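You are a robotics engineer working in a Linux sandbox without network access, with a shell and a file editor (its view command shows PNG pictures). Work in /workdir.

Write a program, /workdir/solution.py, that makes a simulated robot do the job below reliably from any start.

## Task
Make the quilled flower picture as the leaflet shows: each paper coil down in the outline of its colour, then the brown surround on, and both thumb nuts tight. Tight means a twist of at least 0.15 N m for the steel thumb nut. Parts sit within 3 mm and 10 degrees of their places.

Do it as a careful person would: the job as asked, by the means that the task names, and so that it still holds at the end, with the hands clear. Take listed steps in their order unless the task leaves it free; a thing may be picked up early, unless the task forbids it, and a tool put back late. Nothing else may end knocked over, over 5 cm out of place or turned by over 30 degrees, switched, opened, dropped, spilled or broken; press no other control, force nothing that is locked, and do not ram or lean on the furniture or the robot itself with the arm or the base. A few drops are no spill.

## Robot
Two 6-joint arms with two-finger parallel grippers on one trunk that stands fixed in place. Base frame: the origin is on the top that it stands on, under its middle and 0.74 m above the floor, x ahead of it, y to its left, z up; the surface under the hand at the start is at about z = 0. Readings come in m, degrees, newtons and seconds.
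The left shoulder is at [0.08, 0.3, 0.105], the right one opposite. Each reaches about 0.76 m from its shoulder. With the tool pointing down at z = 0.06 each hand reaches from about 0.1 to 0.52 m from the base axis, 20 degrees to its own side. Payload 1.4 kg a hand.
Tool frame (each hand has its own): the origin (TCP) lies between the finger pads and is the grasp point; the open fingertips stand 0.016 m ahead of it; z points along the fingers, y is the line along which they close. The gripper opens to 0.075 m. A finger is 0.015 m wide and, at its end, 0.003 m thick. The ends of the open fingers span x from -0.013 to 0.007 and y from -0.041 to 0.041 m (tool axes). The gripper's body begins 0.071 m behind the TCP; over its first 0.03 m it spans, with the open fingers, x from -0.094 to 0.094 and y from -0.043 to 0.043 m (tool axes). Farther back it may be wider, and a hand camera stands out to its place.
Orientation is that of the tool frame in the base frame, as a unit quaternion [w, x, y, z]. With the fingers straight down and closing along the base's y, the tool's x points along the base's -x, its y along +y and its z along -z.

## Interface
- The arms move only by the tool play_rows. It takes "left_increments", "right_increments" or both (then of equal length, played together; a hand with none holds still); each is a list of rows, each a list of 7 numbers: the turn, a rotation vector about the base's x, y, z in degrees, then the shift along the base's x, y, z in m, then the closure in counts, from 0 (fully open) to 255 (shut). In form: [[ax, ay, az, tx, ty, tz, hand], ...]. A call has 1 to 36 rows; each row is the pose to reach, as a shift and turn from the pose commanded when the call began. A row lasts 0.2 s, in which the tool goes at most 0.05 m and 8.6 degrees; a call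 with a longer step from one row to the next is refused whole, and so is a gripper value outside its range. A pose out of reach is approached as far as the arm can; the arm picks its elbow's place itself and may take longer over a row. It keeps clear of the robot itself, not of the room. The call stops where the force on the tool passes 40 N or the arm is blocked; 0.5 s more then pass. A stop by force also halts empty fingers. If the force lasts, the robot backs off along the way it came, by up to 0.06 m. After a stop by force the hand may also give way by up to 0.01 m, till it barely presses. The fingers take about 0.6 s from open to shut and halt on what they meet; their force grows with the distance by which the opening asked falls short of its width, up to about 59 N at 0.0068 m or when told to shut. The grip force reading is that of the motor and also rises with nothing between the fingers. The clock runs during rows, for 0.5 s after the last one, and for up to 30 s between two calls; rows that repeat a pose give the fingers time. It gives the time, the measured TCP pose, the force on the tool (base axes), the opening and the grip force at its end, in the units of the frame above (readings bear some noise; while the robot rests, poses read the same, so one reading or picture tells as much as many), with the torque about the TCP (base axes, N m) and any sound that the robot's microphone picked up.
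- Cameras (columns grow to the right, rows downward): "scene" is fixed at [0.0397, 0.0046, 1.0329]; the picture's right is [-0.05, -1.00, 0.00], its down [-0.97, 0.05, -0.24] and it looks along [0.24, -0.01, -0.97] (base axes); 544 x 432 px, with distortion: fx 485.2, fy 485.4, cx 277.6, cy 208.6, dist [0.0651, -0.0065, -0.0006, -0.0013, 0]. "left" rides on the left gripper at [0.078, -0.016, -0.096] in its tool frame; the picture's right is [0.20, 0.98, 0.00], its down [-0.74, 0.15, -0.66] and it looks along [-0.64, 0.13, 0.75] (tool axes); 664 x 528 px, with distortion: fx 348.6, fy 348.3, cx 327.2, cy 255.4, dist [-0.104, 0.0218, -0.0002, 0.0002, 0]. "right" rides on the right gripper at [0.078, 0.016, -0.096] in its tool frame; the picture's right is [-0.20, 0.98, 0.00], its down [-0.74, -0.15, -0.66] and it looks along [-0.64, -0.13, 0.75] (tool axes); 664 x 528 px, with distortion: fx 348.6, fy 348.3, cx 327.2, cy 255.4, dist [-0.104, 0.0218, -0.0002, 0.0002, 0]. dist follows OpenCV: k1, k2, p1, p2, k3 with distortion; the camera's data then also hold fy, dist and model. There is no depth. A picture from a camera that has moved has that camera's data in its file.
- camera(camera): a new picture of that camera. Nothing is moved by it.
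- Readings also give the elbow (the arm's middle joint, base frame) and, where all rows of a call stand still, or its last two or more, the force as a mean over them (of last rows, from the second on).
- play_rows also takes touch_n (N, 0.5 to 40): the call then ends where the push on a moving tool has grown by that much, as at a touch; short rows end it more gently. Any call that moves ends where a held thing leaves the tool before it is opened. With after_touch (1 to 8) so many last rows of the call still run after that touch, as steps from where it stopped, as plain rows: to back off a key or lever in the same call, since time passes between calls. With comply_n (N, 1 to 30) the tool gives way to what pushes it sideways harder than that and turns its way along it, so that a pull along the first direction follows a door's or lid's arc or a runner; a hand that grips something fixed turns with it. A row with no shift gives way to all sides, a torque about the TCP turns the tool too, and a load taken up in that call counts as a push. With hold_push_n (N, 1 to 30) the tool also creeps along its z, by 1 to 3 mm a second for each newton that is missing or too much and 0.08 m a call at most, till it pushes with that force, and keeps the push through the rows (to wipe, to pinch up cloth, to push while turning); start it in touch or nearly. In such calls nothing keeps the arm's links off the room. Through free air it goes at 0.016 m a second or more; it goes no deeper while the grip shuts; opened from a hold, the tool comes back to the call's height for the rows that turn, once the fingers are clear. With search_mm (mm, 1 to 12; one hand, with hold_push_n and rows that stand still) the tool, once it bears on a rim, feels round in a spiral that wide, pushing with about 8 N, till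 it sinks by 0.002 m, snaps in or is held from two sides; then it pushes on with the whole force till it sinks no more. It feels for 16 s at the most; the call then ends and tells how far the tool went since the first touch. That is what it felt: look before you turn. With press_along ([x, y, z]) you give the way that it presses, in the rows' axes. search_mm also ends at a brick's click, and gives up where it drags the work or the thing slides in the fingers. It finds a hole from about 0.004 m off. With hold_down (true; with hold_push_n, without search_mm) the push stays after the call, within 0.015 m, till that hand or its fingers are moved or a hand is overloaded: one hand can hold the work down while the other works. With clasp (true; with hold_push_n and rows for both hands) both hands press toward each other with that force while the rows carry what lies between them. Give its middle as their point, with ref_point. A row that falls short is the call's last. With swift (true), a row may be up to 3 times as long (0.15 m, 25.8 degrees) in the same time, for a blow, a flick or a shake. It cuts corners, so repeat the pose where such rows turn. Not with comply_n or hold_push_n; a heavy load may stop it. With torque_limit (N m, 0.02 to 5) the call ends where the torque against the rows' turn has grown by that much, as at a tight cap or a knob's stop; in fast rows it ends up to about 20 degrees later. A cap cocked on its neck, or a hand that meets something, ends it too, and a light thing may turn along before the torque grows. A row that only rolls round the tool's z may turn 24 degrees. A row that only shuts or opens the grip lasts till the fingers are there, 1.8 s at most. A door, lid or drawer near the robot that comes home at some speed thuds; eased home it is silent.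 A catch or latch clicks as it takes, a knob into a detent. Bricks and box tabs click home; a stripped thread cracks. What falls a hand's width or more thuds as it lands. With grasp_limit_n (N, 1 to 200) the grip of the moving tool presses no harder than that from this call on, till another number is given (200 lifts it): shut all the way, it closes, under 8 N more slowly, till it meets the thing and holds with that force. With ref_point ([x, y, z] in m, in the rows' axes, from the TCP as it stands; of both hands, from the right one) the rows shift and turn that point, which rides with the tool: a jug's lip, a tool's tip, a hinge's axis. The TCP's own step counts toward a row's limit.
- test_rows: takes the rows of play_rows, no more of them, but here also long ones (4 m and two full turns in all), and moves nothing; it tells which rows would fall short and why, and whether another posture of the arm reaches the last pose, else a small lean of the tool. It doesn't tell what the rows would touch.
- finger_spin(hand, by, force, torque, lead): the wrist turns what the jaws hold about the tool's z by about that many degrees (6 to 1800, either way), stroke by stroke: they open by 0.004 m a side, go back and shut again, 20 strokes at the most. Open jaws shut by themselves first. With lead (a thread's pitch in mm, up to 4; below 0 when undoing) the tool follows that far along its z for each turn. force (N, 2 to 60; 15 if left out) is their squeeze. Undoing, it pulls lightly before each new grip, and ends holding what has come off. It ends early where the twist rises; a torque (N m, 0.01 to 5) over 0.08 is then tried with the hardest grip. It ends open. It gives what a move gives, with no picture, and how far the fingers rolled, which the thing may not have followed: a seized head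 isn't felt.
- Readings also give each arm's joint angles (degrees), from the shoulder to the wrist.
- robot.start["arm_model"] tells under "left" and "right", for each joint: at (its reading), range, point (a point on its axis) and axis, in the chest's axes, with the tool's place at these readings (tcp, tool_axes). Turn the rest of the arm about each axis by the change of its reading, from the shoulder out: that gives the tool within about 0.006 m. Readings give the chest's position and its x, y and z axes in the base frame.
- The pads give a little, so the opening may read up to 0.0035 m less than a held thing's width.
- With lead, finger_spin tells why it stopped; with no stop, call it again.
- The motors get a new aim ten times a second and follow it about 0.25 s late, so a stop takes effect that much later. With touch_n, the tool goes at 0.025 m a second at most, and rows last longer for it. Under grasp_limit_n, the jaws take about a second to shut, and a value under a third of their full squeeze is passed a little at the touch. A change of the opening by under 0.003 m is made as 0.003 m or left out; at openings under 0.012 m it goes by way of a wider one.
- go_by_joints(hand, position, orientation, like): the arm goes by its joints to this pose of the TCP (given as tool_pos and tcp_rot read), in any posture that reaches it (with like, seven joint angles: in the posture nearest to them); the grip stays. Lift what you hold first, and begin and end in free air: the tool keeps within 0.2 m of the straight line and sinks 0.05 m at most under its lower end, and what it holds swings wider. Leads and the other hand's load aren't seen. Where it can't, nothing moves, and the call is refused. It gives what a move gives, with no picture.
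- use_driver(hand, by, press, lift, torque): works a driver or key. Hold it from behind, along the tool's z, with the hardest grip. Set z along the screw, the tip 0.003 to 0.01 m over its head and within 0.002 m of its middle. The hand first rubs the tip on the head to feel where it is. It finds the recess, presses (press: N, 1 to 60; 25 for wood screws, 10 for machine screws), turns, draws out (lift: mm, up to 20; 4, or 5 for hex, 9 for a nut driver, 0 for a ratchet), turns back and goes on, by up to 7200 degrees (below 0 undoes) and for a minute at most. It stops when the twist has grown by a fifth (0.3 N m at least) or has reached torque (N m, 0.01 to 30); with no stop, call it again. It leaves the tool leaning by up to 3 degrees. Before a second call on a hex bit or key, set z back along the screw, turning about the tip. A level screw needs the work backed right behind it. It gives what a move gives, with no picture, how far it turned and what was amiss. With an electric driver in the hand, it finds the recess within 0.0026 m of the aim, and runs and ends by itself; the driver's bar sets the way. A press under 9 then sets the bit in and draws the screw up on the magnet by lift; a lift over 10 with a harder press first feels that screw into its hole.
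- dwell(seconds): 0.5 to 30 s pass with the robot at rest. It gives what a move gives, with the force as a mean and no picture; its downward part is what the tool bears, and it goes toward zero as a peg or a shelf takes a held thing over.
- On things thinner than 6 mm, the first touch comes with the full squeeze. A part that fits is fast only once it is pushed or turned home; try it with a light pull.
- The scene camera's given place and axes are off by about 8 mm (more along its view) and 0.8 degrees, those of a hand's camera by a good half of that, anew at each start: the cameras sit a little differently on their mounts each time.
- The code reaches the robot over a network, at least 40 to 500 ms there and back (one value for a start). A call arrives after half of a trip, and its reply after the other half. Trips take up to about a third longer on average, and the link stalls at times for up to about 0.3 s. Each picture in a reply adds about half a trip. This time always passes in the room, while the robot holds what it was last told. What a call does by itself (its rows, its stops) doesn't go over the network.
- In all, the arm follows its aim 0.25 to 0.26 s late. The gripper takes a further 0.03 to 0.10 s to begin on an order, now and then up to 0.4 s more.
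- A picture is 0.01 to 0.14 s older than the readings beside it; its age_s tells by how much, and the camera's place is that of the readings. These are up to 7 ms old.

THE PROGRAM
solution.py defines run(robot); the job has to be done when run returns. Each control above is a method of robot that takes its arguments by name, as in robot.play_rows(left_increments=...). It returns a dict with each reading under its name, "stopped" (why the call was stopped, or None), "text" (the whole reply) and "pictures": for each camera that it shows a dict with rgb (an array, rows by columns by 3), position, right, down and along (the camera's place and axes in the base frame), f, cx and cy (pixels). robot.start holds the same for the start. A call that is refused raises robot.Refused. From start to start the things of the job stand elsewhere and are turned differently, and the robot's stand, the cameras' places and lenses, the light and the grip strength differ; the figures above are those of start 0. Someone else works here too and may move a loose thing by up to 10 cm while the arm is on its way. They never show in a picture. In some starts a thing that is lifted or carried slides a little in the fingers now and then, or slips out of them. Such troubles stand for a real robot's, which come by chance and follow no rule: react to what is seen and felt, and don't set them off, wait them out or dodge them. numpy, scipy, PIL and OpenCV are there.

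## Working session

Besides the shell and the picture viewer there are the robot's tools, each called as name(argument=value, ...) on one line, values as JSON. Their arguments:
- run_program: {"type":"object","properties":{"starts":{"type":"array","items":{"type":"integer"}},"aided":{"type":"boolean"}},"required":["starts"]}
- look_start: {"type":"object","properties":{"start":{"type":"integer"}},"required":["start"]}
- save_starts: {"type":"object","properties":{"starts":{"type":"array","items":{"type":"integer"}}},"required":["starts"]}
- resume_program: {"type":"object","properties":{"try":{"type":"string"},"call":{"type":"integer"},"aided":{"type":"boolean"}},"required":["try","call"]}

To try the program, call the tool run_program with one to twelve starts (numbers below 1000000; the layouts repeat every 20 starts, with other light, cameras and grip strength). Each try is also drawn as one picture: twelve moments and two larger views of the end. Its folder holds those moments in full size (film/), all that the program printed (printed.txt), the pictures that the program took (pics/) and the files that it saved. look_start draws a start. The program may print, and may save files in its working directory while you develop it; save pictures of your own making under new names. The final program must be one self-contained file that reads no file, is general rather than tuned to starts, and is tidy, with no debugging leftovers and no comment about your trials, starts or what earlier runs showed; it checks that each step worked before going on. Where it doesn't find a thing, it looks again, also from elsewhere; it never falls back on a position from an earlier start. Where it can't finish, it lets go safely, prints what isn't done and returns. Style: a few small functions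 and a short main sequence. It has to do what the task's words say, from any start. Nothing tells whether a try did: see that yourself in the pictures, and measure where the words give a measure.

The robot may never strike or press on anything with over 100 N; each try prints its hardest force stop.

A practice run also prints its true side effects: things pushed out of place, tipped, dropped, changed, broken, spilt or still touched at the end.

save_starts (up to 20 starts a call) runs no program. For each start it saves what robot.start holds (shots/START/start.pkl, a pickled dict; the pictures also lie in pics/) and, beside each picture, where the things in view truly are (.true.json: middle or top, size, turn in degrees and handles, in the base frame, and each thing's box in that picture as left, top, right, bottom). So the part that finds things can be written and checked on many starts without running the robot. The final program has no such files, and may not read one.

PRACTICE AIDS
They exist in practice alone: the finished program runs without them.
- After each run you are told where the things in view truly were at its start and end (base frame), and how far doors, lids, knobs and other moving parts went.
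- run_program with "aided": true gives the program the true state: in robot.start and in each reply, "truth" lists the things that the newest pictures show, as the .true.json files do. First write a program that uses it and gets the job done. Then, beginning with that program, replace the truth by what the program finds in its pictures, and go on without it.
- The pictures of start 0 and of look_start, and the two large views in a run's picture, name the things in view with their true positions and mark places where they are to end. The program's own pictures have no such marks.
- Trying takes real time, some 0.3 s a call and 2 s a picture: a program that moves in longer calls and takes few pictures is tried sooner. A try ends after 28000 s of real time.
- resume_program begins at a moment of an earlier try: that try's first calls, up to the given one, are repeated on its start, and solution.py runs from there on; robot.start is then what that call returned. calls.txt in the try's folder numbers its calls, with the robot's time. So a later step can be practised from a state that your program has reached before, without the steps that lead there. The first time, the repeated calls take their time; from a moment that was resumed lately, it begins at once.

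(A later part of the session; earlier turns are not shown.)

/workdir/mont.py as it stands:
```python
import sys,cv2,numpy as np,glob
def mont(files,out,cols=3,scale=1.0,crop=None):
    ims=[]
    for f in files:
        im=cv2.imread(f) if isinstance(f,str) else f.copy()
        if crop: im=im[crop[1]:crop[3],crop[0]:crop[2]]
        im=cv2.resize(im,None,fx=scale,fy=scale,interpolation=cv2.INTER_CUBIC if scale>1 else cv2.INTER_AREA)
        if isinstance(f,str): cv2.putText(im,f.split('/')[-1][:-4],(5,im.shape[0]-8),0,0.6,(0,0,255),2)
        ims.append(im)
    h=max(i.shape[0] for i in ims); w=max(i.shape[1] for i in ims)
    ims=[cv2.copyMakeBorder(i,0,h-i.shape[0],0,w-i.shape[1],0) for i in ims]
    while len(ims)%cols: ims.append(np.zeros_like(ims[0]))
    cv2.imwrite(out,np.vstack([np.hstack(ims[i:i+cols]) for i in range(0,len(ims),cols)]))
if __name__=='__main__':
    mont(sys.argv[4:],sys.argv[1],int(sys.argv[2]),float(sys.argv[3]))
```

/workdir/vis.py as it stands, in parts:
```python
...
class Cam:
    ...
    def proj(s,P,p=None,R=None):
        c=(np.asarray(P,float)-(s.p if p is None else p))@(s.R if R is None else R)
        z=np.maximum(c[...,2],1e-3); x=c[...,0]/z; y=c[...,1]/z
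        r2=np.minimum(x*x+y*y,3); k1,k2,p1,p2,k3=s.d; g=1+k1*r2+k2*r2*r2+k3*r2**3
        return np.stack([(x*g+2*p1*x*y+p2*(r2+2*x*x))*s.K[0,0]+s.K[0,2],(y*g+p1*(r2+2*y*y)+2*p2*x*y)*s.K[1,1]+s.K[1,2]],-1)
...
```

run_program(starts=[0,7,9,12], aided=true)

```text
start 0: the program ran to its end; ended at 196 s after 175 calls; force stops 0; side effects: none; picture: runs/005_start0/film.png
truly, at the start (base frame, m): centre coil middle [0.316, -0.114, 0.025], turned -16.0 degrees; petal coil middle [0.227, -0.306, 0.025], turned 160.0 degrees; petal coil middle [0.335, -0.174, 0.025], turned -49.0 degrees; petal coil middle [0.198, -0.111, 0.011], turned 79.0 degrees; petal coil middle [0.398, -0.178, 0.025], turned -9.0 degrees; petal coil middle [0.335, -0.306, 0.025], turned -89.0 degrees; leaf coil middle [0.362, -0.071, 0.025], turned -71.0 degrees; bud coil middle [0.218, -0.263, 0.025], turned -88.0 degrees; leaf coil middle [0.53, -0.15, 0.025], turned 55.0 degrees; bud coil middle [0.505, -0.013, 0.025], turned 46.0 degrees; picture surround middle [0.335, 0.35, 0.03], turned -90.0 degrees; steel thumb nut middle [0.537, 0.13, 0.023], turned 1.0 degrees; steel thumb nut middle [0.507, 0.261, 0.023], turned -9.0 degrees; quilling board middle [0.38, 0.085, 0.013], turned -90.0 degrees; picture panel middle [0.335, 0.085, 0.034], turned -90.0 degrees; quilling leaflet middle [0.669, 0.108, 0.133], turned -91.0 degrees
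truly, at the end (base frame, m): centre coil middle [0.316, -0.114, 0.025], turned -16.0 degrees; petal coil middle [0.227, -0.306, 0.025], turned 160.0 degrees; petal coil middle [0.335, -0.174, 0.025], turned -49.0 degrees; petal coil middle [0.198, -0.111, 0.011], turned 79.0 degrees; petal coil middle [0.398, -0.178, 0.025], turned -9.0 degrees; petal coil middle [0.335, -0.306, 0.025], turned -89.0 degrees; leaf coil middle [0.362, -0.071, 0.025], turned -71.0 degrees; bud coil middle [0.218, -0.263, 0.025], turned -88.0 degrees; leaf coil middle [0.53, -0.15, 0.025], turned 55.0 degrees; bud coil middle [0.505, -0.013, 0.025], turned 46.0 degrees; picture surround middle [0.335, 0.35, 0.03], turned -90.0 degrees; steel thumb nut middle [0.537, 0.13, 0.023], turned 1.0 degrees; steel thumb nut middle [0.507, 0.261, 0.023], turned -9.0 degrees; grey shirt tray middle [0.4, 0.665, 0.043], turned -90.0 degrees; picture panel middle [0.335, 0.085, 0.034], turned -90.0 degrees
0.0747 F [-1.6, -2.0, -0.8] None [] 1.3
s right cmd [ 0.2653 -0.2204  0.0996] err [0.7 0.4 0.2] [ 0.  -0.3 -0. ] w 0.0747 F [2.0, 1.7, 0.1] None [] 1.0
s right cmd [ 0.294  -0.035   0.1067] err [ 0.2 -0.2  0.9] [-0.3 -0.2  0.2] w 0.075 F [1.2, 0.9, 1.4] None [] 1.3
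s right cmd [ 0.296  -0.035   0.1067] err [-0.2  0.3  0.2] [-0.3 -0.2  0.2] w 0.075 F [-2.4, -2.2, -0.4] None [] 1.0
s right cmd [ 0.296  -0.033   0.1067] err [0.2 0.4 0.9] [-0.1 -0.2  0.2] w 0.075 F [-1.4, -2.6, -2.0] None [] 1.2
s right cmd [ 0.294  -0.035   0.1067] err [ 0.4  0.1 -0.9] [-0.4 -0.1  0.2] w 0.075 F [2.1, 2.5, 1.2] None [] 1.2
s right cmd [ 0.2871 -0.2252  0.0988] err [-0.3 -0.4  0.2] [ 0.2 -0.1  0.1] w 0.0456 F [1.0, -0.4, 0.9] None [] 1.1
s right cmd [ 0.2891 -0.2252  0.0988] err [-0.1 -0.1 -0.8] [ 0.1  0.  -0.1] w 0.0456 F [-1.4, -0.8, -1.4] None [] 1.1
s right cmd [ 0.2891 -0.2232  0.0988] err [-0.5 -0.2 -1. ] [0.1 0.  0.2] w 0.0456 F [-1.7, -1.4, -1.6] None [] 0.9
s right cmd [ 0.2871 -0.2252  0.0988] err [ 0.2  0.4 -1.5] [ 0.2 -0.1  0. ] w 0.0456 F [2.8, 0.7, 0.7] None [] 1.2
s right cmd [0.3457 0.0056 0.0786] err [-0.3 -1.1  0.4] [-0.2  0.1  0.3] w 0.0747 F [2.4, 2.2, 1.7] None [] 1.1
s right cmd [0.3477 0.0056 0.0786] err [-0.2 -0.5  0.6] [-0.1 -0.1  0.2] w 0.0747 F [-1.9, -3.1, -1.2] None [] 0.9
s right cmd [0.3477 0.0076 0.0786] err [-0.2 -0.2  0.2] [-0.1 -0.1  0.2] w 0.0747 F [-2.0, -2.7, -0.9] None [] 1.1
s right cmd [0.3457 0.0056 0.0786] err [-0.3 -0.5 -0.3] [-0.3  0.1  0.2] w 0.0747 F [2.3, 2.8, -0.7] None [] 1.2
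time: 195.9
left_tool_pos: [0.2005, 0.5178, 0.1199]
left_tcp_rot: [0.0, -0.485, 0.875, 0.001]
left_ft_force: [-0.8, -2.1, -0.4]
left_ft_torque: [0.02, -0.03, 0.0]
left_grip_width: 0.0747
left_finger_force: 0.1
left_joint angles: [-57.2, 6.6, 0.0, 98.7, 74.5, 90.1, 0.8]
left_elbow: [0.0869, 0.3421, 0.3671]
right_tool_pos: [0.2153, -0.5067, 0.1189]
right_tcp_rot: [-0.005, 0.478, 0.878, -0.003]
right_ft_force: [2.0, -2.7, 1.2]
right_ft_torque: [0.03, -0.01, 0.02]
right_grip_width: 0.075
right_finger_force: 0.3
right_joint angles: [-53.3, 6.9, 0.0, 98.8, 74.7, 90.6, 3.7]
right_elbow: [0.091, -0.3411, 0.367]
right joints allow a turn about the tool's z of: [120.0, -130.0]
the right forearm leant on something, up to 20 N
chest position: [-0.0001, -0.0, 0.105]
chest axes: [[1.0, -0.0001, 0.0], [0.0001, 1.0, 0.0], [0.0, 0.0, 1.0]]
stops so far: 1
stopped in row 11 (right hand): the arm was blocked; the commanded pose is now the measured one
wall 339.1576564311981

start 7: the program ran to its end; ended at 211 s after 172 calls; force stops 0; side effects: none; picture: runs/005_start7/film.png
truly, at the start (base frame, m): centre coil middle [0.176, -0.003, 0.009], turned -139.0 degrees; petal coil middle [0.27, -0.065, 0.025], turned -50.0 degrees; petal coil middle [0.538, -0.063, 0.025], turned -38.0 degrees; petal coil middle [0.28, 0.008, 0.025], turned 48.0 degrees; petal coil middle [0.48, -0.043, 0.025], turned 77.0 degrees; petal coil middle [0.328, -0.133, 0.025], turned -92.0 degrees; leaf coil middle [0.393, -0.033, 0.025], turned 170.0 degrees; bud coil middle [0.206, -0.105, 0.009], turned 90.0 degrees; leaf coil middle [0.488, -0.158, 0.025], turned -95.0 degrees; bud coil middle [0.494, 0.077, 0.025], turned 118.0 degrees; picture surround middle [0.335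, 0.45, 0.03], turned -90.0 degrees; steel thumb nut middle [0.525, 0.024, 0.023], turned -68.0 degrees; steel thumb nut middle [0.54, 0.24, 0.023], turned 113.0 degrees; quilling board middle [0.38, 0.185, 0.013], turned -90.0 degrees; picture panel middle [0.335, 0.185, 0.034], turned -90.0 degrees; quilling leaflet middle [0.665, 0.185, 0.133], turned -90.0 degrees
truly, at the end (base frame, m): centre coil middle [0.176, -0.003, 0.009], turned -139.0 degrees; petal coil middle [0.27, -0.065, 0.025], turned -50.0 degrees; petal coil middle [0.538, -0.063, 0.025], turned -38.0 degrees; petal coil middle [0.28, 0.008, 0.025], turned 48.0 degrees; petal coil middle [0.48, -0.043, 0.025], turned 77.0 degrees; petal coil middle [0.328, -0.133, 0.025], turned -92.0 degrees; leaf coil middle [0.393, -0.033, 0.025], turned 170.0 degrees; bud coil middle [0.206, -0.105, 0.009], turned 90.0 degrees; leaf coil middle [0.488, -0.158, 0.025], turned -95.0 degrees; bud coil middle [0.494, 0.077, 0.025], turned 118.0 degrees; picture surround middle [0.335, 0.45, 0.03], turned -90.0 degrees; steel thumb nut middle [0.525, 0.024, 0.023], turned -68.0 degrees; steel thumb nut middle [0.54, 0.24, 0.023], turned 113.0 degrees; orange t-shirt middle [0.394, 0.757, 0.038], its own corners (two of the hem, then the upper outer ends) [[0.35, 0.772, 0.005], [0.405, 0.775, 0.005], [0.493, 0.776, 0.005], [0.349, 0.705, 0.005]], the middle of its top edge [0.424, 0.755, 0.061], 19% lying open; grey shirt tray middle [0.4, 0.765, 0.043], turned -90.0 degrees; picture panel middle [0.335, 0.185, 0.034], turned -90.0 degrees
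[-1.4, -2.2, -0.6] None [] 1.2
s right cmd [ 0.2616 -0.0881  0.1166] err [-0.1  0.6 -1. ] [0.1 0.  0.1] w 0.075 F [1.3, 3.1, 1.1] None [] 1.1
s right cmd [0.3248 0.0312 0.1076] err [1.1 0.1 2.8] [-0.2  0.1  0.3] w 0.046 F [1.6, 2.0, 0.1] None [] 1.1
s right cmd [0.3268 0.0312 0.1076] err [0.4 0.4 2.4] [-0.1  0.1  0.2] w 0.046 F [-0.8, -0.3, -0.2] None [] 1.2
s right cmd [0.3268 0.0332 0.1076] err [ 0.  -0.2  1.4] [-0.2  0.1  0.3] w 0.046 F [-0.6, -0.2, 0.5] None [] 1.1
s right cmd [0.3248 0.0312 0.1076] err [ 0.9  0.6 -0.2] [-0.4  0.2  0.4] w 0.046 F [3.6, 4.0, 1.1] None [] 1.4
s right cmd [ 0.3171 -0.1107  0.0858] err [-1.2 -0.1  0.7] [-0.1 -0.   0.2] w 0.0 F [-0.8, 1.3, 1.4] None [] 1.1
s right cmd [ 0.3191 -0.1107  0.0858] err [-1.  -0.3  0.7] [-0.   0.  -0.1] w 0.0 F [-2.9, -0.5, -0.9] None [] 1.0
s right cmd [ 0.3191 -0.1087  0.0858] err [-0.8  0.3  0.4] [-0.1  0.   0.2] w 0.0 F [-2.2, -2.6, 0.2] None [] 1.3
s right cmd [ 0.3171 -0.1107  0.0858] err [-0.3  0.3 -0.7] [-0.2  0.1 -0.1] w 0.0 F [2.6, 2.6, 0.4] None [] 1.2
s right cmd [ 0.2843 -0.1444  0.0947] err [-1.8  0.7  0.5] [-0.2  0.2  0.3] w 0.075 F [1.1, 0.7, 0.6] None [] 1.1
s right cmd [ 0.2863 -0.1444  0.0947] err [-1.7  1.3  0.5] [-0.1  0.1  0.2] w 0.075 F [-2.2, -0.7, 0.0] None [] 1.0
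s right cmd [ 0.2863 -0.1424  0.0947] err [-1.6  0.5  0.7] [-0.1  0.   0.3] w 0.075 F [-2.3, -1.2, -1.0] None [] 1.0
s right cmd [ 0.2843 -0.1444  0.0947] err [-1.3  0.9 -0.6] [-0.1  0.2  0.2] w 0.075 F [2.9, 1.4, 0.6] None [] 1.7
time: 210.4
left_tool_pos: [0.1981, 0.521, 0.1199]
left_tcp_rot: [0.002, -0.486, 0.874, 0.002]
left_ft_force: [-0.5, -1.1, -0.1]
left_ft_torque: [0.03, 0.02, 0.0]
left_grip_width: 0.0747
left_finger_force: 0.0
left_joint angles: [-57.9, 6.9, 0.0, 98.4, 74.5, 90.1, 0.1]
left_elbow: [0.0871, 0.344, 0.367]
right_tool_pos: [0.2704, -0.4506, 0.1134]
right_tcp_rot: [-0.005, 0.191, 0.982, 0.005]
right_ft_force: [-0.4, 2.5, -1.0]
right_ft_torque: [0.03, -0.03, 0.01]
right_grip_width: 0.075
right_finger_force: 0.0
right_joint angles: [-33.8, 7.2, 0.0, 99.7, 73.9, 89.7, -11.8]
right_elbow: [0.104, -0.33, 0.3669]
right joints allow a turn about the tool's z of: [140.0, -110.0]
the right forearm leant on something, up to 27 N
chest position: [-0.0, 0.0002, 0.1051]
chest axes: [[1.0, -0.0001, 0.0], [0.0001, 1.0, 0.0], [0.0, 0.0, 1.0]]
stops so far: 1
stopped in row 18 (right hand): the arm was blocked (forearm on something outside); the commanded pose is now the measured one
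wall 340.3436369895935

start 9: the program ran to its end; ended at 181 s after 173 calls; force stops 0; side effects: none; picture: runs/005_start9/film.png
truly, at the start (base frame, m): centre coil middle [0.144, 0.064, 0.009], turned -58.0 degrees; petal coil middle [0.146, -0.21, 0.011], turned 113.0 degrees; petal coil middle [0.331, -0.29, 0.025], turned 16.0 degrees; petal coil middle [0.268, -0.062, 0.025], turned 19.0 degrees; petal coil middle [0.421, -0.294, 0.025], turned -27.0 degrees; petal coil middle [0.443, -0.183, 0.025], turned 117.0 degrees; leaf coil middle [0.336, -0.11, 0.025], turned 159.0 degrees; bud coil middle [0.181, -0.285, 0.025], turned 102.0 degrees; leaf coil middle [0.305, -0.202, 0.025], turned 160.0 degrees; bud coil middle [0.459, 0.002, 0.025], turned 139.0 degrees; picture surround middle [0.285, 0.35, 0.03], turned -90.0 degrees; steel thumb nut middle [0.444, 0.051, 0.023], turned 88.0 degrees; steel thumb nut middle [0.439, -0.089, 0.023], turned -90.0 degrees; quilling board middle [0.33, 0.085, 0.013], turned -90.0 degrees; picture panel middle [0.285, 0.085, 0.034], turned -90.0 degrees; quilling leaflet middle [0.627, 0.087, 0.133], turned -90.0 degrees
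truly, at the end (base frame, m): centre coil middle [0.144, 0.064, 0.009], turned -58.0 degrees; petal coil middle [0.146, -0.21, 0.011], turned 113.0 degrees; petal coil middle [0.331, -0.29, 0.025], turned 16.0 degrees; petal coil middle [0.268, -0.062, 0.025], turned 19.0 degrees; petal coil middle [0.421, -0.294, 0.025], turned -27.0 degrees; petal coil middle [0.443, -0.183, 0.025], turned 117.0 degrees; leaf coil middle [0.336, -0.11, 0.025], turned 159.0 degrees; bud coil middle [0.181, -0.285, 0.025], turned 102.0 degrees; leaf coil middle [0.305, -0.202, 0.025], turned 160.0 degrees; bud coil middle [0.459, 0.002, 0.025], turned 139.0 degrees; picture surround middle [0.285, 0.35, 0.03], turned -90.0 degrees; steel thumb nut middle [0.444, 0.051, 0.023], turned 88.0 degrees; steel thumb nut middle [0.439, -0.089, 0.023], turned -90.0 degrees; orange t-shirt middle [0.344, 0.657, 0.038], its own corners (two of the hem, then the upper outer ends) [[0.3, 0.672, 0.005], [0.355, 0.675, 0.005], [0.443, 0.676, 0.005], [0.299, 0.605, 0.005]], the middle of its top edge [0.374, 0.655, 0.061], 19% lying open; grey shirt tray middle [0.35, 0.665, 0.043], turned -90.0 degrees; picture panel middle [0.285, 0.085, 0.034], turned -90.0 degrees
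ne [] 1.0
s right cmd [ 0.369  -0.1974  0.0829] err [-0.2 -1.2 -0.6] [-0.1  0.1  0. ] w 0.0222 F [2.6, 0.6, 0.1] None [] 1.1
s right cmd [ 0.2641 -0.1297  0.088 ] err [-0.1  0.6  1.6] [0.  0.2 0.2] w 0.0222 F [-0.4, -0.4, 1.8] None [] 0.9
s right cmd [ 0.2661 -0.1297  0.088 ] err [ 0.1 -0.3  0.9] [-0.1  0.2 -0. ] w 0.0222 F [-1.4, 0.0, 0.0] None [] 1.0
s right cmd [ 0.2661 -0.1277  0.088 ] err [-0.4 -1.   0.5] [-0.1  0.3  0.2] w 0.0222 F [-1.6, -1.9, -0.3] None [] 1.1
s right cmd [ 0.2641 -0.1297  0.088 ] err [0.  0.3 0.2] [-0.1  0.3  0.2] w 0.0222 F [2.8, 2.9, 1.7] None [] 1.0
s right cmd [ 0.2806 -0.1107  0.079 ] err [-0.9 -0.2  1.8] [-0.1  0.   0.3] w 0.0 F [0.0, 0.0, 0.2] None [] 1.1
s right cmd [ 0.2826 -0.1107  0.079 ] err [-1.5 -1.2  0.5] [-0.2  0.2  0.1] w 0.0 F [-1.8, -0.8, 0.0] None [] 1.0
s right cmd [ 0.2826 -0.1087  0.079 ] err [-0.6 -1.4  0.6] [-0.2  0.1  0.2] w 0.0 F [-2.3, -1.8, -0.7] None [] 0.9
s right cmd [ 0.2806 -0.1107  0.079 ] err [-0.5 -1.1 -0.2] [-0.2  0.2  0.2] w 0.0 F [1.7, 1.0, 1.4] None [] 1.0
s right cmd [ 0.3156 -0.1495  0.0763] err [-0.1  0.6  2.3] [-0.1 -0.1 -0.2] w 0.075 F [-1.7, -2.4, -0.7] None [] 0.9
s right cmd [ 0.3176 -0.1495  0.0763] err [-0.   0.8  0.9] [-0.1  0.1 -0.3] w 0.075 F [-1.9, -1.0, -1.2] None [] 1.1
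s right cmd [ 0.3176 -0.1475  0.0763] err [-0.1  0.1  0.9] [-0.1 -0.1 -0. ] w 0.075 F [-0.9, -1.7, -0.5] None [] 1.0
s right cmd [ 0.3156 -0.1495  0.0763] err [1.2 0.3 0.7] [-0.1  0.1 -0.2] w 0.075 F [1.7, 2.0, 0.8] None [] 1.1
time: 180.4
left_tool_pos: [0.2013, 0.5207, 0.1205]
left_tcp_rot: [-0.001, -0.487, 0.873, 0.003]
left_ft_force: [-0.9, -1.6, -1.0]
left_ft_torque: [0.01, 0.0, 0.03]
left_grip_width: 0.075
left_finger_force: 0.0
left_joint angles: [-57.4, 7.3, 0.0, 97.9, 74.7, 90.3, 0.9]
left_elbow: [0.089, 0.345, 0.367]
right_tool_pos: [0.2066, -0.5163, 0.1191]
right_tcp_rot: [-0.004, 0.463, 0.886, 0.001]
right_ft_force: [-1.1, 2.7, -0.5]
right_ft_torque: [0.03, 0.02, -0.07]
right_grip_width: 0.075
right_finger_force: 0.2
right_joint angles: [-55.7, 7.6, 0.0, 97.9, 75.0, 90.1, -0.4]
right_elbow: [0.091, -0.345, 0.367]
right joints allow a turn about the tool's z of: [120.0, -120.0]
the right forearm leant on something, up to 12 N
chest position: [-0.0002, 0.0, 0.1051]
chest axes: [[1.0, -0.0001, 0.0], [0.0001, 1.0, 0.0], [0.0, 0.0, 1.0]]
stops so far: 1
stopped in row 17 (right hand): the arm was blocked (forearm on something outside); the commanded pose is now the measured one
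wall 323.31815481185913

start 12: the program ran to its end; ended at 217 s after 176 calls; force stops 0; side effects: none; picture: runs/005_start12/film.png
truly, at the start (base frame, m): centre coil middle [0.173, -0.129, 0.009], turned -106.0 degrees; petal coil middle [0.172, -0.281, 0.009], turned 55.0 degrees; petal coil middle [0.412, -0.332, 0.025], turned 141.0 degrees; petal coil middle [0.175, -0.073, 0.009], turned 99.0 degrees; petal coil middle [0.381, -0.229, 0.025], turned -165.0 degrees; petal coil middle [0.359, -0.335, 0.025], turned 87.0 degrees; leaf coil middle [0.38, -0.174, 0.025], turned -167.0 degrees; bud coil middle [0.228, -0.327, 0.025], turned -81.0 degrees; leaf coil middle [0.5, -0.288, 0.025], turned 95.0 degrees; bud coil middle [0.483, -0.015, 0.025], turned -41.0 degrees; picture surround middle [0.335, 0.3, 0.03], turned -90.0 degrees; steel thumb nut middle [0.494, -0.143, 0.023], turned -151.0 degrees; steel thumb nut middle [0.513, 0.153, 0.023], turned 60.0 degrees; quilling board middle [0.38, 0.035, 0.013], turned -90.0 degrees; picture panel middle [0.335, 0.035, 0.034], turned -90.0 degrees; orange t-shirt middle [0.394, 0.607, 0.038], its own corners (two of the hem, then the upper outer ends) [[0.35, 0.622, 0.005], [0.405, 0.625, 0.005], [0.493, 0.626, 0.005], [0.349, 0.555, 0.005]], the middle of its top edge [0.424, 0.605, 0.061], 19% lying open
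truly, at the end (base frame, m): centre coil middle [0.173, -0.129, 0.009], turned -106.0 degrees; petal coil middle [0.172, -0.281, 0.009], turned 55.0 degrees; petal coil middle [0.412, -0.332, 0.025], turned 141.0 degrees; petal coil middle [0.175, -0.073, 0.009], turned 99.0 degrees; petal coil middle [0.381, -0.229, 0.025], turned -165.0 degrees; petal coil middle [0.359, -0.335, 0.025], turned 87.0 degrees; leaf coil middle [0.38, -0.174, 0.025], turned -167.0 degrees; bud coil middle [0.228, -0.327, 0.025], turned -81.0 degrees; leaf coil middle [0.5, -0.288, 0.025], turned 95.0 degrees; bud coil middle [0.483, -0.015, 0.025], turned -41.0 degrees; picture surround middle [0.335, 0.3, 0.03], turned -90.0 degrees; steel thumb nut middle [0.494, -0.143, 0.023], turned -151.0 degrees; steel thumb nut middle [0.513, 0.153, 0.023], turned 60.0 degrees; orange t-shirt middle [0.394, 0.607, 0.038], its own corners (two of the hem, then the upper outer ends) [[0.35, 0.622, 0.005], [0.405, 0.625, 0.005], [0.493, 0.626, 0.005], [0.349, 0.555, 0.005]], the middle of its top edge [0.424, 0.605, 0.061], 19% lying open; grey shirt tray middle [0.4, 0.615, 0.043], turned -90.0 degrees
0.7  0.7] [ 0.1  0.1 -0.1] w 0.0 F [4.7, -5.3, 1.8] None [] 0.9
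s left cmd [ 0.3211 -0.0356  0.0864] err [-1.   1.  -0.2] [ 0.1  0.1 -0.4] w 0.0 F [2.4, -2.6, 1.1] None [] 1.3
s right cmd [ 0.3563 -0.1733  0.112 ] err [-0.2 -1.5  1.6] [ 0.1 -0.  -0.1] w 0.0749 F [3.0, 0.8, 1.7] None [] 1.6
s right cmd [ 0.3583 -0.1733  0.112 ] err [ 0.1 -1.1  1.1] [ 0.1 -0.  -0.2] w 0.0749 F [-3.2, -0.4, -0.5] None [] 1.0
s right cmd [ 0.3583 -0.1713  0.112 ] err [-0.3 -0.9  0.4] [ 0.1 -0.  -0.2] w 0.0749 F [-0.9, -1.2, 0.1] None [] 1.3
s right cmd [ 0.3563 -0.1733  0.112 ] err [-0.7 -0.2 -0.7] [ 0.   0.1 -0.2] w 0.0749 F [2.4, 1.1, 0.5] None [] 1.0
s right cmd [0.2981 0.1111 0.0951] err [ 0.6 -2.3 -0. ] [-0.  -0.  -0.2] w 0.0218 F [0.0, 1.3, 0.8] None [] 1.1
s right cmd [0.3001 0.1111 0.0951] err [-0.5 -1.6  0.8] [ 0.1 -0.1 -0.2] w 0.0218 F [-2.2, -2.8, -0.3] None [] 1.3
s right cmd [0.3001 0.1131 0.0951] err [-0.2 -1.   1.1] [ 0.1 -0.1 -0.1] w 0.0218 F [-2.3, -3.6, -0.8] None [] 1.0
s right cmd [0.2981 0.1111 0.0951] err [ 0.5 -0.9 -0.7] [-0.3  0.  -0.1] w 0.0218 F [1.2, 2.5, 1.2] None [] 1.1
s right cmd [ 0.3239 -0.1441  0.0875] err [-0.7  1.  -1. ] [-0.   0.1 -0.3] w 0.0224 F [-0.4, 0.7, 1.3] None [] 1.0
s right cmd [ 0.3259 -0.1441  0.0875] err [-0.9 -0.2 -1. ] [-0.1  0.2 -0.3] w 0.0224 F [-3.7, -1.9, -1.0] None [] 0.9
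s right cmd [ 0.3259 -0.1421  0.0875] err [-0.8 -0.8 -0.9] [-0.   0.1 -0.2] w 0.0224 F [-1.3, -1.6, -0.9] None [] 1.0
s right cmd [ 0.3239 -0.1441  0.0875] err [ 0.   0.1 -1.2] [-0.   0.1 -0.2] w 0.0224 F [2.0, 1.9, 0.6] None [] 1.1
s right cmd [ 0.2985 -0.2244  0.0801] err [-0.4  0.4  0.5] [ 0.  -0.1  0. ] w 0.0 F [0.3, -0.4, 1.1] None [] 1.1
s right cmd [ 0.3005 -0.2244  0.0801] err [-0.2  0.9  0. ] [ 0.1  0.  -0.1] w 0.0 F [-2.4, -0.7, -0.1] None [] 1.1
s right cmd [ 0.3005 -0.2224  0.0801] err [-0.1 -0.3  0.7] [ 0.1 -0.1  0. ] w 0.0 F [-3.4, -0.8, -0.9] None [] 1.1
s right cmd [ 0.2985 -0.2244  0.0801] err [-0.4 -0.7 -0.5] [-0.   0.1 -0.1] w 0.0 F [-2.0, -0.3, -1.4] None [] 1.1
s right cmd [ 0.4101 -0.268   0.0768] err [0.3 0.5 1.7] [-0.1  0.1 -0.2] w 0.0749 F [1.7, 0.2, 1.3] None [] 1.3
s right cmd [ 0.4121 -0.268   0.0768] err [1.2 0.7 1.9] [-0.1 -0.  -0.2] w 0.0749 F [-3.6, -0.6, -0.8] None [] 1.3
s right cmd [ 0.4121 -0.266   0.0768] err [1.6 0.1 1.4] [-0.1  0.1 -0.1] w 0.0749 F [-2.7, -0.5, -1.0] None [] 1.0
s right cmd [ 0.4101 -0.268   0.0768] err [-0.2  1.   0.7] [-0.   0.3 -0.2] w 0.0749 F [3.5, 1.2, 0.8] None [] 1.2
wall 352.4896397590637
```

```bash
cd /workdir; ls runs; tail -n 1 runs/00[5-8]*/printed.txt
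```

```text
002_start1
003_start0
004_start0
005_start0
005_start12
005_start7
005_start9
==> runs/005_start0/printed.txt <==
wall 339.1576564311981

==> runs/005_start12/printed.txt <==
wall 352.4896397590637

==> runs/005_start7/printed.txt <==
wall 340.3436369895935

==> runs/005_start9/printed.txt <==
wall 323.31815481185913
```

```bash
cd /workdir; ls runs/005_start7/pics | tail -3; python3 mont.py v/a.png 2 1.4 $(ls runs/005_start7/pics/*scene.png | tail -1) $(ls runs/005_start9/pics/*scene.png | tail -1) $(ls runs/005_start0/pics/*scene.png | tail -1) $(ls runs/005_start12/pics/*scene.png | tail -1)
```

```text
198_right.png
201_scene.json
201_scene.png
```

View /workdir/v/a.png

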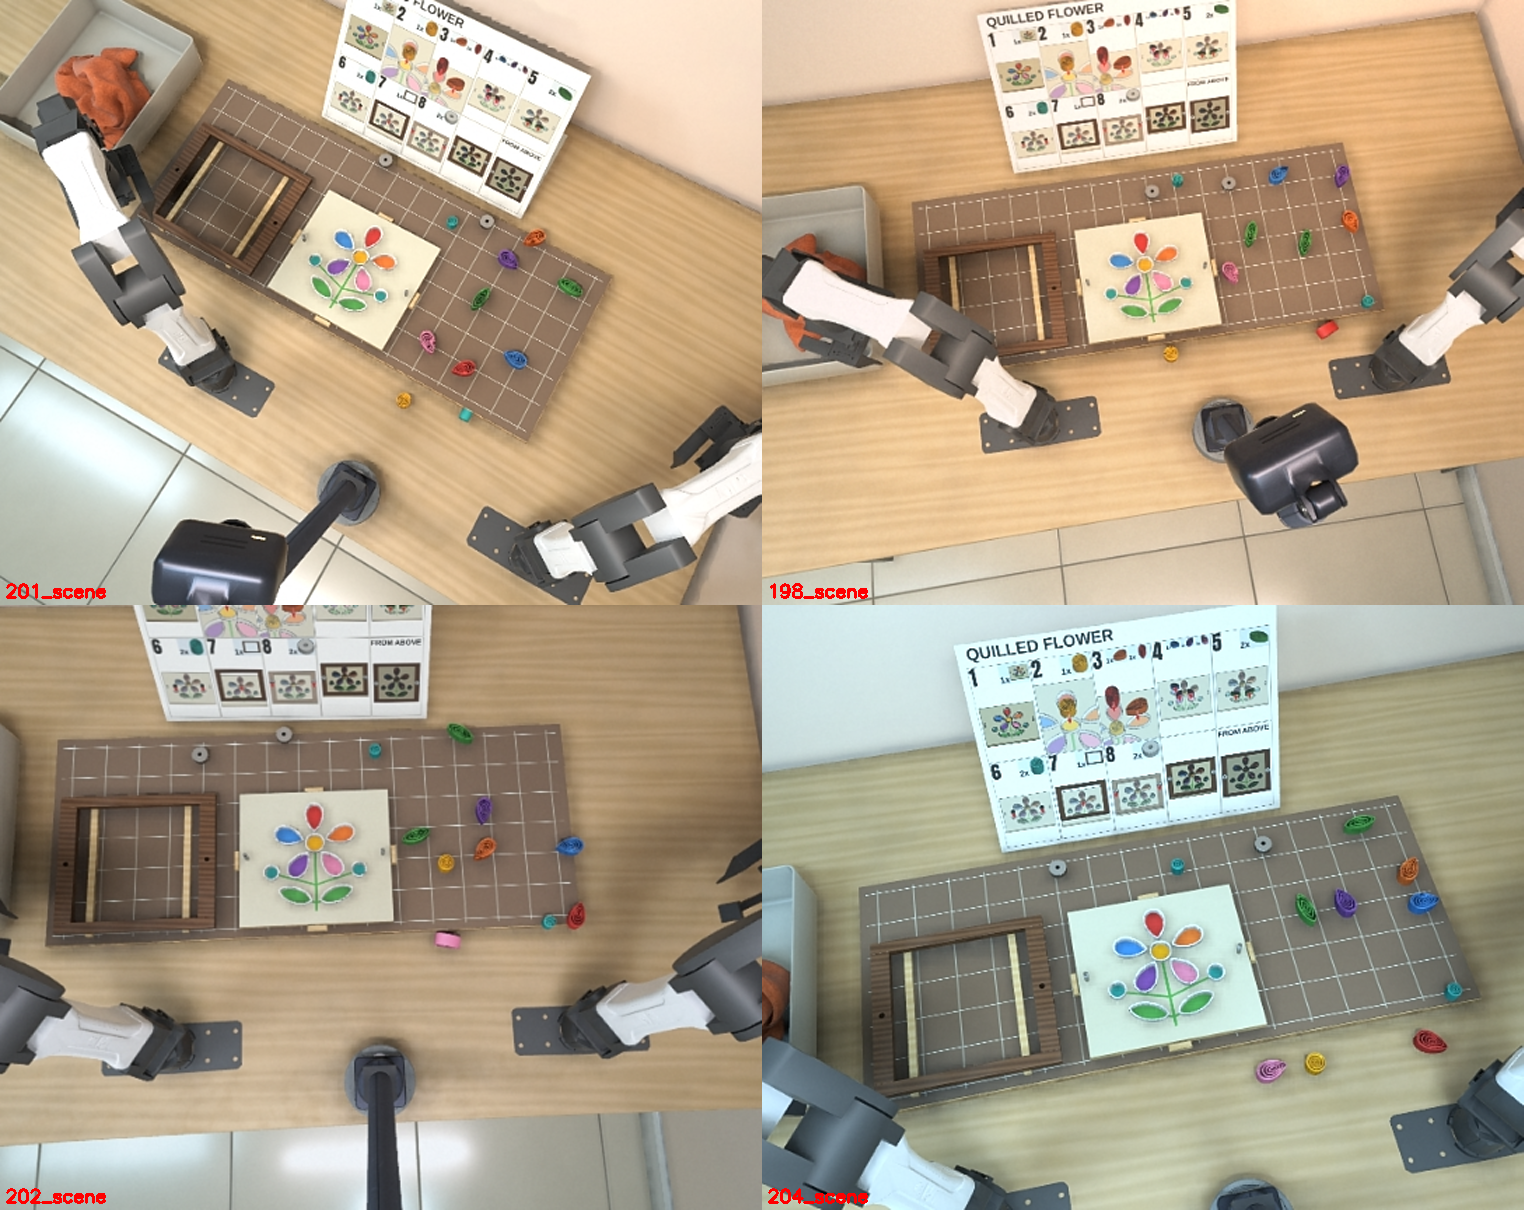

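```bash
cd /workdir
cat >> vis.py <<'EOF'
def sample(img,uv):
    uv=np.asarray(uv,np.float32); sh=uv.shape[:-1]; u=uv.reshape(-1,2)
    n=len(u); pad=(-n)%1000; u=np.vstack([u,np.zeros((pad,2),np.float32)]).reshape(-1,1000,2)
    o=cv2.remap(img,u[...,0],u[...,1],cv2.INTER_LINEAR,borderMode=cv2.BORDER_REPLICATE)
    return o.reshape(-1,*img.shape[2:])[:n].reshape(*sh,*img.shape[2:])
def grid_pts(b,step=0.005):
    P=[];T=[]
    for x in np.arange(-0.15,0.151,0.05):
        for y in np.arange(-0.385,0.385,step): P.append((x,y));T.append((0,1,0))
    for y in np.arange(-0.375,0.376,0.05):
        for x in np.arange(-0.15,0.15,step): P.append((x,y));T.append((1,0,0))
    P=np.array(P);T=np.array(T,float)
    k=~((np.abs(P[:,0]+0.045)<0.11)&((np.abs(P[:,1])<0.125)))
    return np.c_[P[k]+b[:2],np.full(k.sum(),0.016)],T[k]
def ridge(cam,img,P,T,W,reach):
    uv=cam.proj(P); t=cam.proj(P+T*1e-4)-uv; t/=np.linalg.norm(t,axis=1)[:,None]+1e-12; n=np.c_[-t[:,1],t[:,0]]
    S=np.cross(T,[0,0,1.]); w=np.abs(((cam.proj(P+S*1e-4)-uv)*n).sum(1))*W/1e-4/2+2.0
    s=np.arange(-reach,reach+.1,0.5)
    def prof(off): return sum(sample(img,uv[:,None]+(s[None]+off[:,None])[...,None]*n[:,None]+k*t[:,None]) for k in(-1.5,0,1.5))/3
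    c=prof(0*w); a=prof(-w); b=prof(w)
    r=c-np.maximum(a,b); i=r.argmax(1); idx=np.arange(len(P))
    sym=(prof(-w*.3)+prof(w*.3)+c)/3-(a+b)/2
    i=np.where(np.abs(s[None]-s[i][:,None])<=1.5,sym,-9).argmax(1)
    j=np.clip(i,1,len(s)-2); y0,y1,y2=sym[idx,j-1],sym[idx,j],sym[idx,j+1]
    off=s[j]+0.5*np.clip((y0-y2)/(2*(y0-2*y1+y2)-1e-9),-1,1)
    h,wd=img.shape[:2]
    ok=(i==j)&(uv[:,0]>6)&(uv[:,0]<wd-6)&(uv[:,1]>6)&(uv[:,1]<h-6)
    return uv+off[:,None]*n,n,np.where(ok,r[idx,j],0)
def infront(cam,P):
    c=(P-cam.p)@cam.R; uv=cam.proj(P); h,w=cam.rgb.shape[:2]
    return (c[:,2]>0.03)&(np.hypot(c[:,0],c[:,1])<1.45*c[:,2])&(uv[:,0]>3)&(uv[:,0]<w-3)&(uv[:,1]>3)&(uv[:,1]<h-3)
def solve(cam,P,uv,n,sc,prior=(0.02,0.1)):
    p,R=cam.p.copy(),cam.R.copy()
    def f(x): return np.r_[((cam.proj(P,p+x[:3],Rot.from_rotvec(x[3:]).as_matrix()@R)-uv)*n).sum(1),x[:3]/prior[0]*.3,x[3:]/prior[1]*.3]
    r=least_squares(f,np.zeros(6),loss='cauchy',f_scale=sc,x_scale=[1e-3]*3+[5e-3]*3,max_nfev=20)
    cam.p=p+r.x[:3]; cam.R=Rot.from_rotvec(r.x[3:]).as_matrix()@R
    return r.fun[:-6]
def white(rgb): return np.log(rgb.min(2).astype(np.float32)+20)
def fit_grid(cam,b,sched=((12,4),(8,2),(5,1),(3,.5),(3,.3))):
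    img=white(cam.rgb); P0,T0=grid_pts(b)
    for reach,sc in sched:
        k=infront(cam,P0)&(np.linalg.norm(P0-cam.p,axis=1)<0.4); P,T=P0[k],T0[k]
        if len(P)<30: return 0,9
        uv,n,r=ridge(cam,img,P,T,0.001,reach); k=r>0.13
        if k.sum()<20: return 0,9
        e=solve(cam,P[k],uv[k],n[k],sc)
    return (np.abs(e)<0.7).sum(),np.median(np.abs(e))
def coarse(cam,b,span=6):
    img=white(cam.rgb); th=cv2.morphologyEx(img,cv2.MORPH_TOPHAT,np.ones((9,9)))
    m=cv2.distanceTransform((th<0.25).astype(np.uint8),cv2.DIST_L2,3); m=np.exp(-m*m/50)
    P,T=grid_pts(b,0.0125); P=P[infront(cam,P)&(np.linalg.norm(P-cam.p,axis=1)<0.35)]
    if len(P)<10: return []
    out=[]
    for c in np.arange(-span,span+.1,2):
      for a in np.arange(-span,span+.1,1):
        for bb in np.arange(-span,span+.1,1):
            R=cam.R@Rot.from_rotvec([a,bb,c],degrees=True).as_matrix()
            out.append((sample(m,cam.proj(P,None,R)).sum(),R))
    out.sort(key=lambda o:-o[0]); return [o[1] for o in out[:12:3]]
EOF
cat > t3.py <<'EOF'
from vis import *
import sys
res={}
for s in (0,7,9,12):
    L=pickle.load(open(f'runs/005_start{s}/log.pkl','rb')); st=L[0][1]
    b=np.array([t for t in st['truth'] if t['name']=='quilling board'][0]['centre'])
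    for i,e in enumerate(L):
        if e[0]!='pic' or e[2]=='scene': continue
        c=Cam(e[3]); best=(0,9,c.p,c.R)
        if e[1]=='s': c.p=c.p0+last[0]; c.R=last[1]@c.R0; n,m=fit_grid(c,b); best=(n,m,c.p,c.R)
        else:
          for R in coarse(c,b):
            c.p=c.p0.copy(); c.R=R; n,m=fit_grid(c,b)
            if n>best[0]: best=(n,m,c.p,c.R)
        n,m,p,R=best; last=(p-c.p0,R@c.R0.T)
        res[s,i]=best
        if s==0 or (s==7 and e[1]=='r'): print(s,i,e[1],e[2][0],n,round(m,2),((p-c.p0)*1000).round(1),Rot.from_matrix(R@c.R0.T).as_rotvec(degrees=True).round(1))
pickle.dump(res,open('poses.pkl','wb'))
EOF
time python3 t3.py | awk 'NR<=45 || NR>86' | head -70
```

```text
0 2 r l 194 0.07 [6.4 4.6 7.3] [0.8 3.6 0.6]
0 4 r l 164 0.04 [7.  3.9 5.5] [0.5 3.8 0.6]
0 6 r l 247 0.08 [ 7.7 15.   1.4] [ 1.6  3.9 -0.1]
0 8 r l 215 0.07 [ 7.6 10.3 -2.9] [ 0.1  4.5 -0.1]
0 10 s l 224 0.07 [ 7.5  9.7 -2.8] [ 0.2  4.5 -0.2]
0 12 s l 225 0.06 [ 7.5  9.9 -2.8] [ 0.1  4.5 -0.2]
0 14 s l 227 0.05 [ 7.8  9.6 -3.1] [ 0.1  4.5 -0.3]
0 16 s l 225 0.06 [ 7.9 11.4 -2.9] [ 0.1  4.5 -0. ]
0 18 r l 220 0.08 [5.  7.4 6.7] [-1.1  3.5  0.7]
0 20 r l 319 0.13 [ 6.5  7.1 10. ] [0.5 3.6 0.7]
0 22 r l 257 0.13 [ 8.  10.1  8.6] [1.4 3.4 0.6]
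0 24 r l 387 0.12 [ 5.2 13.9  3.6] [ 1.   4.  -0.1]
0 26 s l 377 0.14 [ 5.2 13.8  3.7] [ 1.   4.  -0.2]
0 28 s l 377 0.13 [ 4.7 13.7  3.9] [ 1.   3.9 -0.2]
0 30 s l 377 0.13 [ 4.8 13.1  3.6] [ 1.   4.  -0.3]
0 32 s l 373 0.13 [ 5.5 14.2  3.4] [ 1.   4.  -0.1]
0 34 r l 344 0.09 [7.3 1.4 7.8] [-0.9  3.7  0.6]
0 36 r l 335 0.1 [4.3 6.9 8.5] [-0.7  3.5  0.8]
0 38 r l 205 0.1 [ 7.1 10.6  4.9] [-0.5  3.9  0.8]
0 40 r l 289 0.1 [7.7 6.5 9.3] [0.7 3.6 0.9]
0 42 s l 251 0.1 [7.2 6.4 9.6] [0.6 3.6 0.7]
0 44 s l 251 0.1 [7.3 6.3 9.5] [0.6 3.5 0.7]
0 46 s l 251 0.1 [6.9 5.5 9.2] [0.7 3.6 0.6]
0 48 s l 249 0.1 [8.  6.5 9.3] [0.6 3.6 0.9]
0 50 r l 228 0.07 [7.6 9.  2.7] [-0.3  4.3  0.6]
0 52 r l 320 0.06 [4.9 9.8 4.1] [1.  3.8 0.2]
0 54 r l 401 0.11 [ 5.3  4.4 10.8] [-0.8  3.4  0.7]
0 56 r l 320 0.11 [ 5.9  5.8 10.3] [-0.2  3.6  0.6]
0 58 s l 281 0.1 [ 6.   6.3 10.4] [-0.2  3.6  0.6]
0 60 s l 281 0.11 [ 5.9  5.6 10.2] [-0.2  3.5  0.6]
0 62 s l 284 0.11 [ 5.6  5.4 10.3] [-0.2  3.5  0.5]
0 64 s l 283 0.11 [ 6.6  6.7 10. ] [-0.2  3.6  0.8]
0 66 r l 393 0.1 [6.7 5.  9.7] [-0.   3.6  0.8]
0 68 r l 376 0.12 [3.9 5.9 9.5] [-0.6  3.5  0.5]
0 70 r l 263 0.06 [6.3 7.6 4.5] [-0.7  4.   0.6]
0 72 r l 227 0.08 [7.9 5.4 7.1] [1.  3.6 0.8]
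0 74 s l 223 0.08 [7.3 5.  7. ] [1.  3.6 0.7]
0 76 s l 228 0.07 [6.7 4.7 7.2] [1.  3.6 0.6]
0 78 s l 224 0.08 [7.1 4.7 7.1] [0.9 3.6 0.6]
0 80 s l 225 0.08 [8.  5.6 6.7] [1.  3.6 0.8]
0 82 r l 343 0.09 [3.5 4.4 3.7] [0.1 3.9 0.1]
0 84 r l 373 0.06 [3.9 8.1 3.5] [1.2 3.7 0. ]
0 87 r r 504 0.12 [ 3.4 -2.8 -7. ] [ 1.2  0.5 -1.1]
0 89 r r 459 0.08 [ 1.8 -0.4 -9.4] [ 0.8  0.7 -1.1]
0 91 r r 84 0.07 [ -3.9  -0.7 -13. ] [ 0.2  1.  -1.2]
7 6 r l 226 0.05 [-15.2  -1.5   5. ] [ 0.3 -3.3 -2.5]
7 8 r l 343 0.11 [-7.   4.6  3.2] [ 1.1 -3.2 -2.6]
7 18 r l 331 0.13 [-0.3 -1.7  7.7] [ 0.3 -3.3 -2.6]
7 20 r l 313 0.11 [-0.2 -2.3  8.3] [ 0.4 -3.3 -2.7]
7 22 r l 341 0.1 [-7.1  4.2  3. ] [ 0.9 -3.3 -2.7]
7 24 r l 318 0.09 [-2.1  3.8  6.5] [ 1.  -3.4 -2.7]
7 34 r l 406 0.09 [-11.7   3.3   3.2] [ 1.7 -2.6 -2.7]
7 36 r l 328 0.1 [-10.3   4.2   3. ] [ 0.8 -3.6 -1.8]
7 38 r l 295 0.12 [-0.7 -1.4  7.1] [ 0.  -3.4 -2.4]
7 40 r l 429 0.18 [-2.6  0.3  4.7] [-0.  -3.3 -2.5]
7 50 r l 411 0.08 [-11.8   6.    4.1] [ 2.3 -2.8 -1.8]
7 52 r l 452 0.1 [-12.    2.2   2.6] [ 0.8 -3.6 -2. ]
7 54 r l 236 0.06 [-13.5   1.    4.9] [ 1.3 -2.9 -2.5]
7 56 r l 450 0.09 [-11.3  52.6   3.2] [ 1.3 -3.  -2.3]
7 66 r l 440 0.11 [-5.2  0.3  7.2] [ 0.1 -3.6 -2. ]
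7 68 r l 252 0.08 [-14.1  -2.8   5.9] [ 1.1 -2.9 -2.6]
7 70 r l 304 0.09 [-0.2 -1.3  8.3] [ 0.6 -3.3 -2.4]
7 72 r l 327 0.13 [ 0.2 -1.3  7.9] [ 0.4 -3.2 -2.5]
7 82 r l 370 0.07 [-9.7  1.4  2.3] [ 0.8 -3.2 -2.7]
7 84 r l 315 0.11 [-3.3  1.4  3.8] [ 0.4 -3.3 -2.5]
7 87 r r 460 0.1 [ 4.8 11.3  1.8] [ 0.8 -1.4  3.9]
7 89 r r 304 0.11 [ 1.  -3.5 -2.7] [-0.2 -2.3  3.5]
7 91 r r 450 0.07 [6.1 3.6 4.9] [-0.5 -2.1  3.6]
7 93 r r 497 0.09 [-6.4 -5.1 -3. ] [-0.5 -2.3  3.6]
7 103 r r 280 0.1 [-8.1 -5.7 -0.2] [-0.1 -1.6  3.8]
real	1m8.656s
user	1m6.813s
sys	0m1.118s
```

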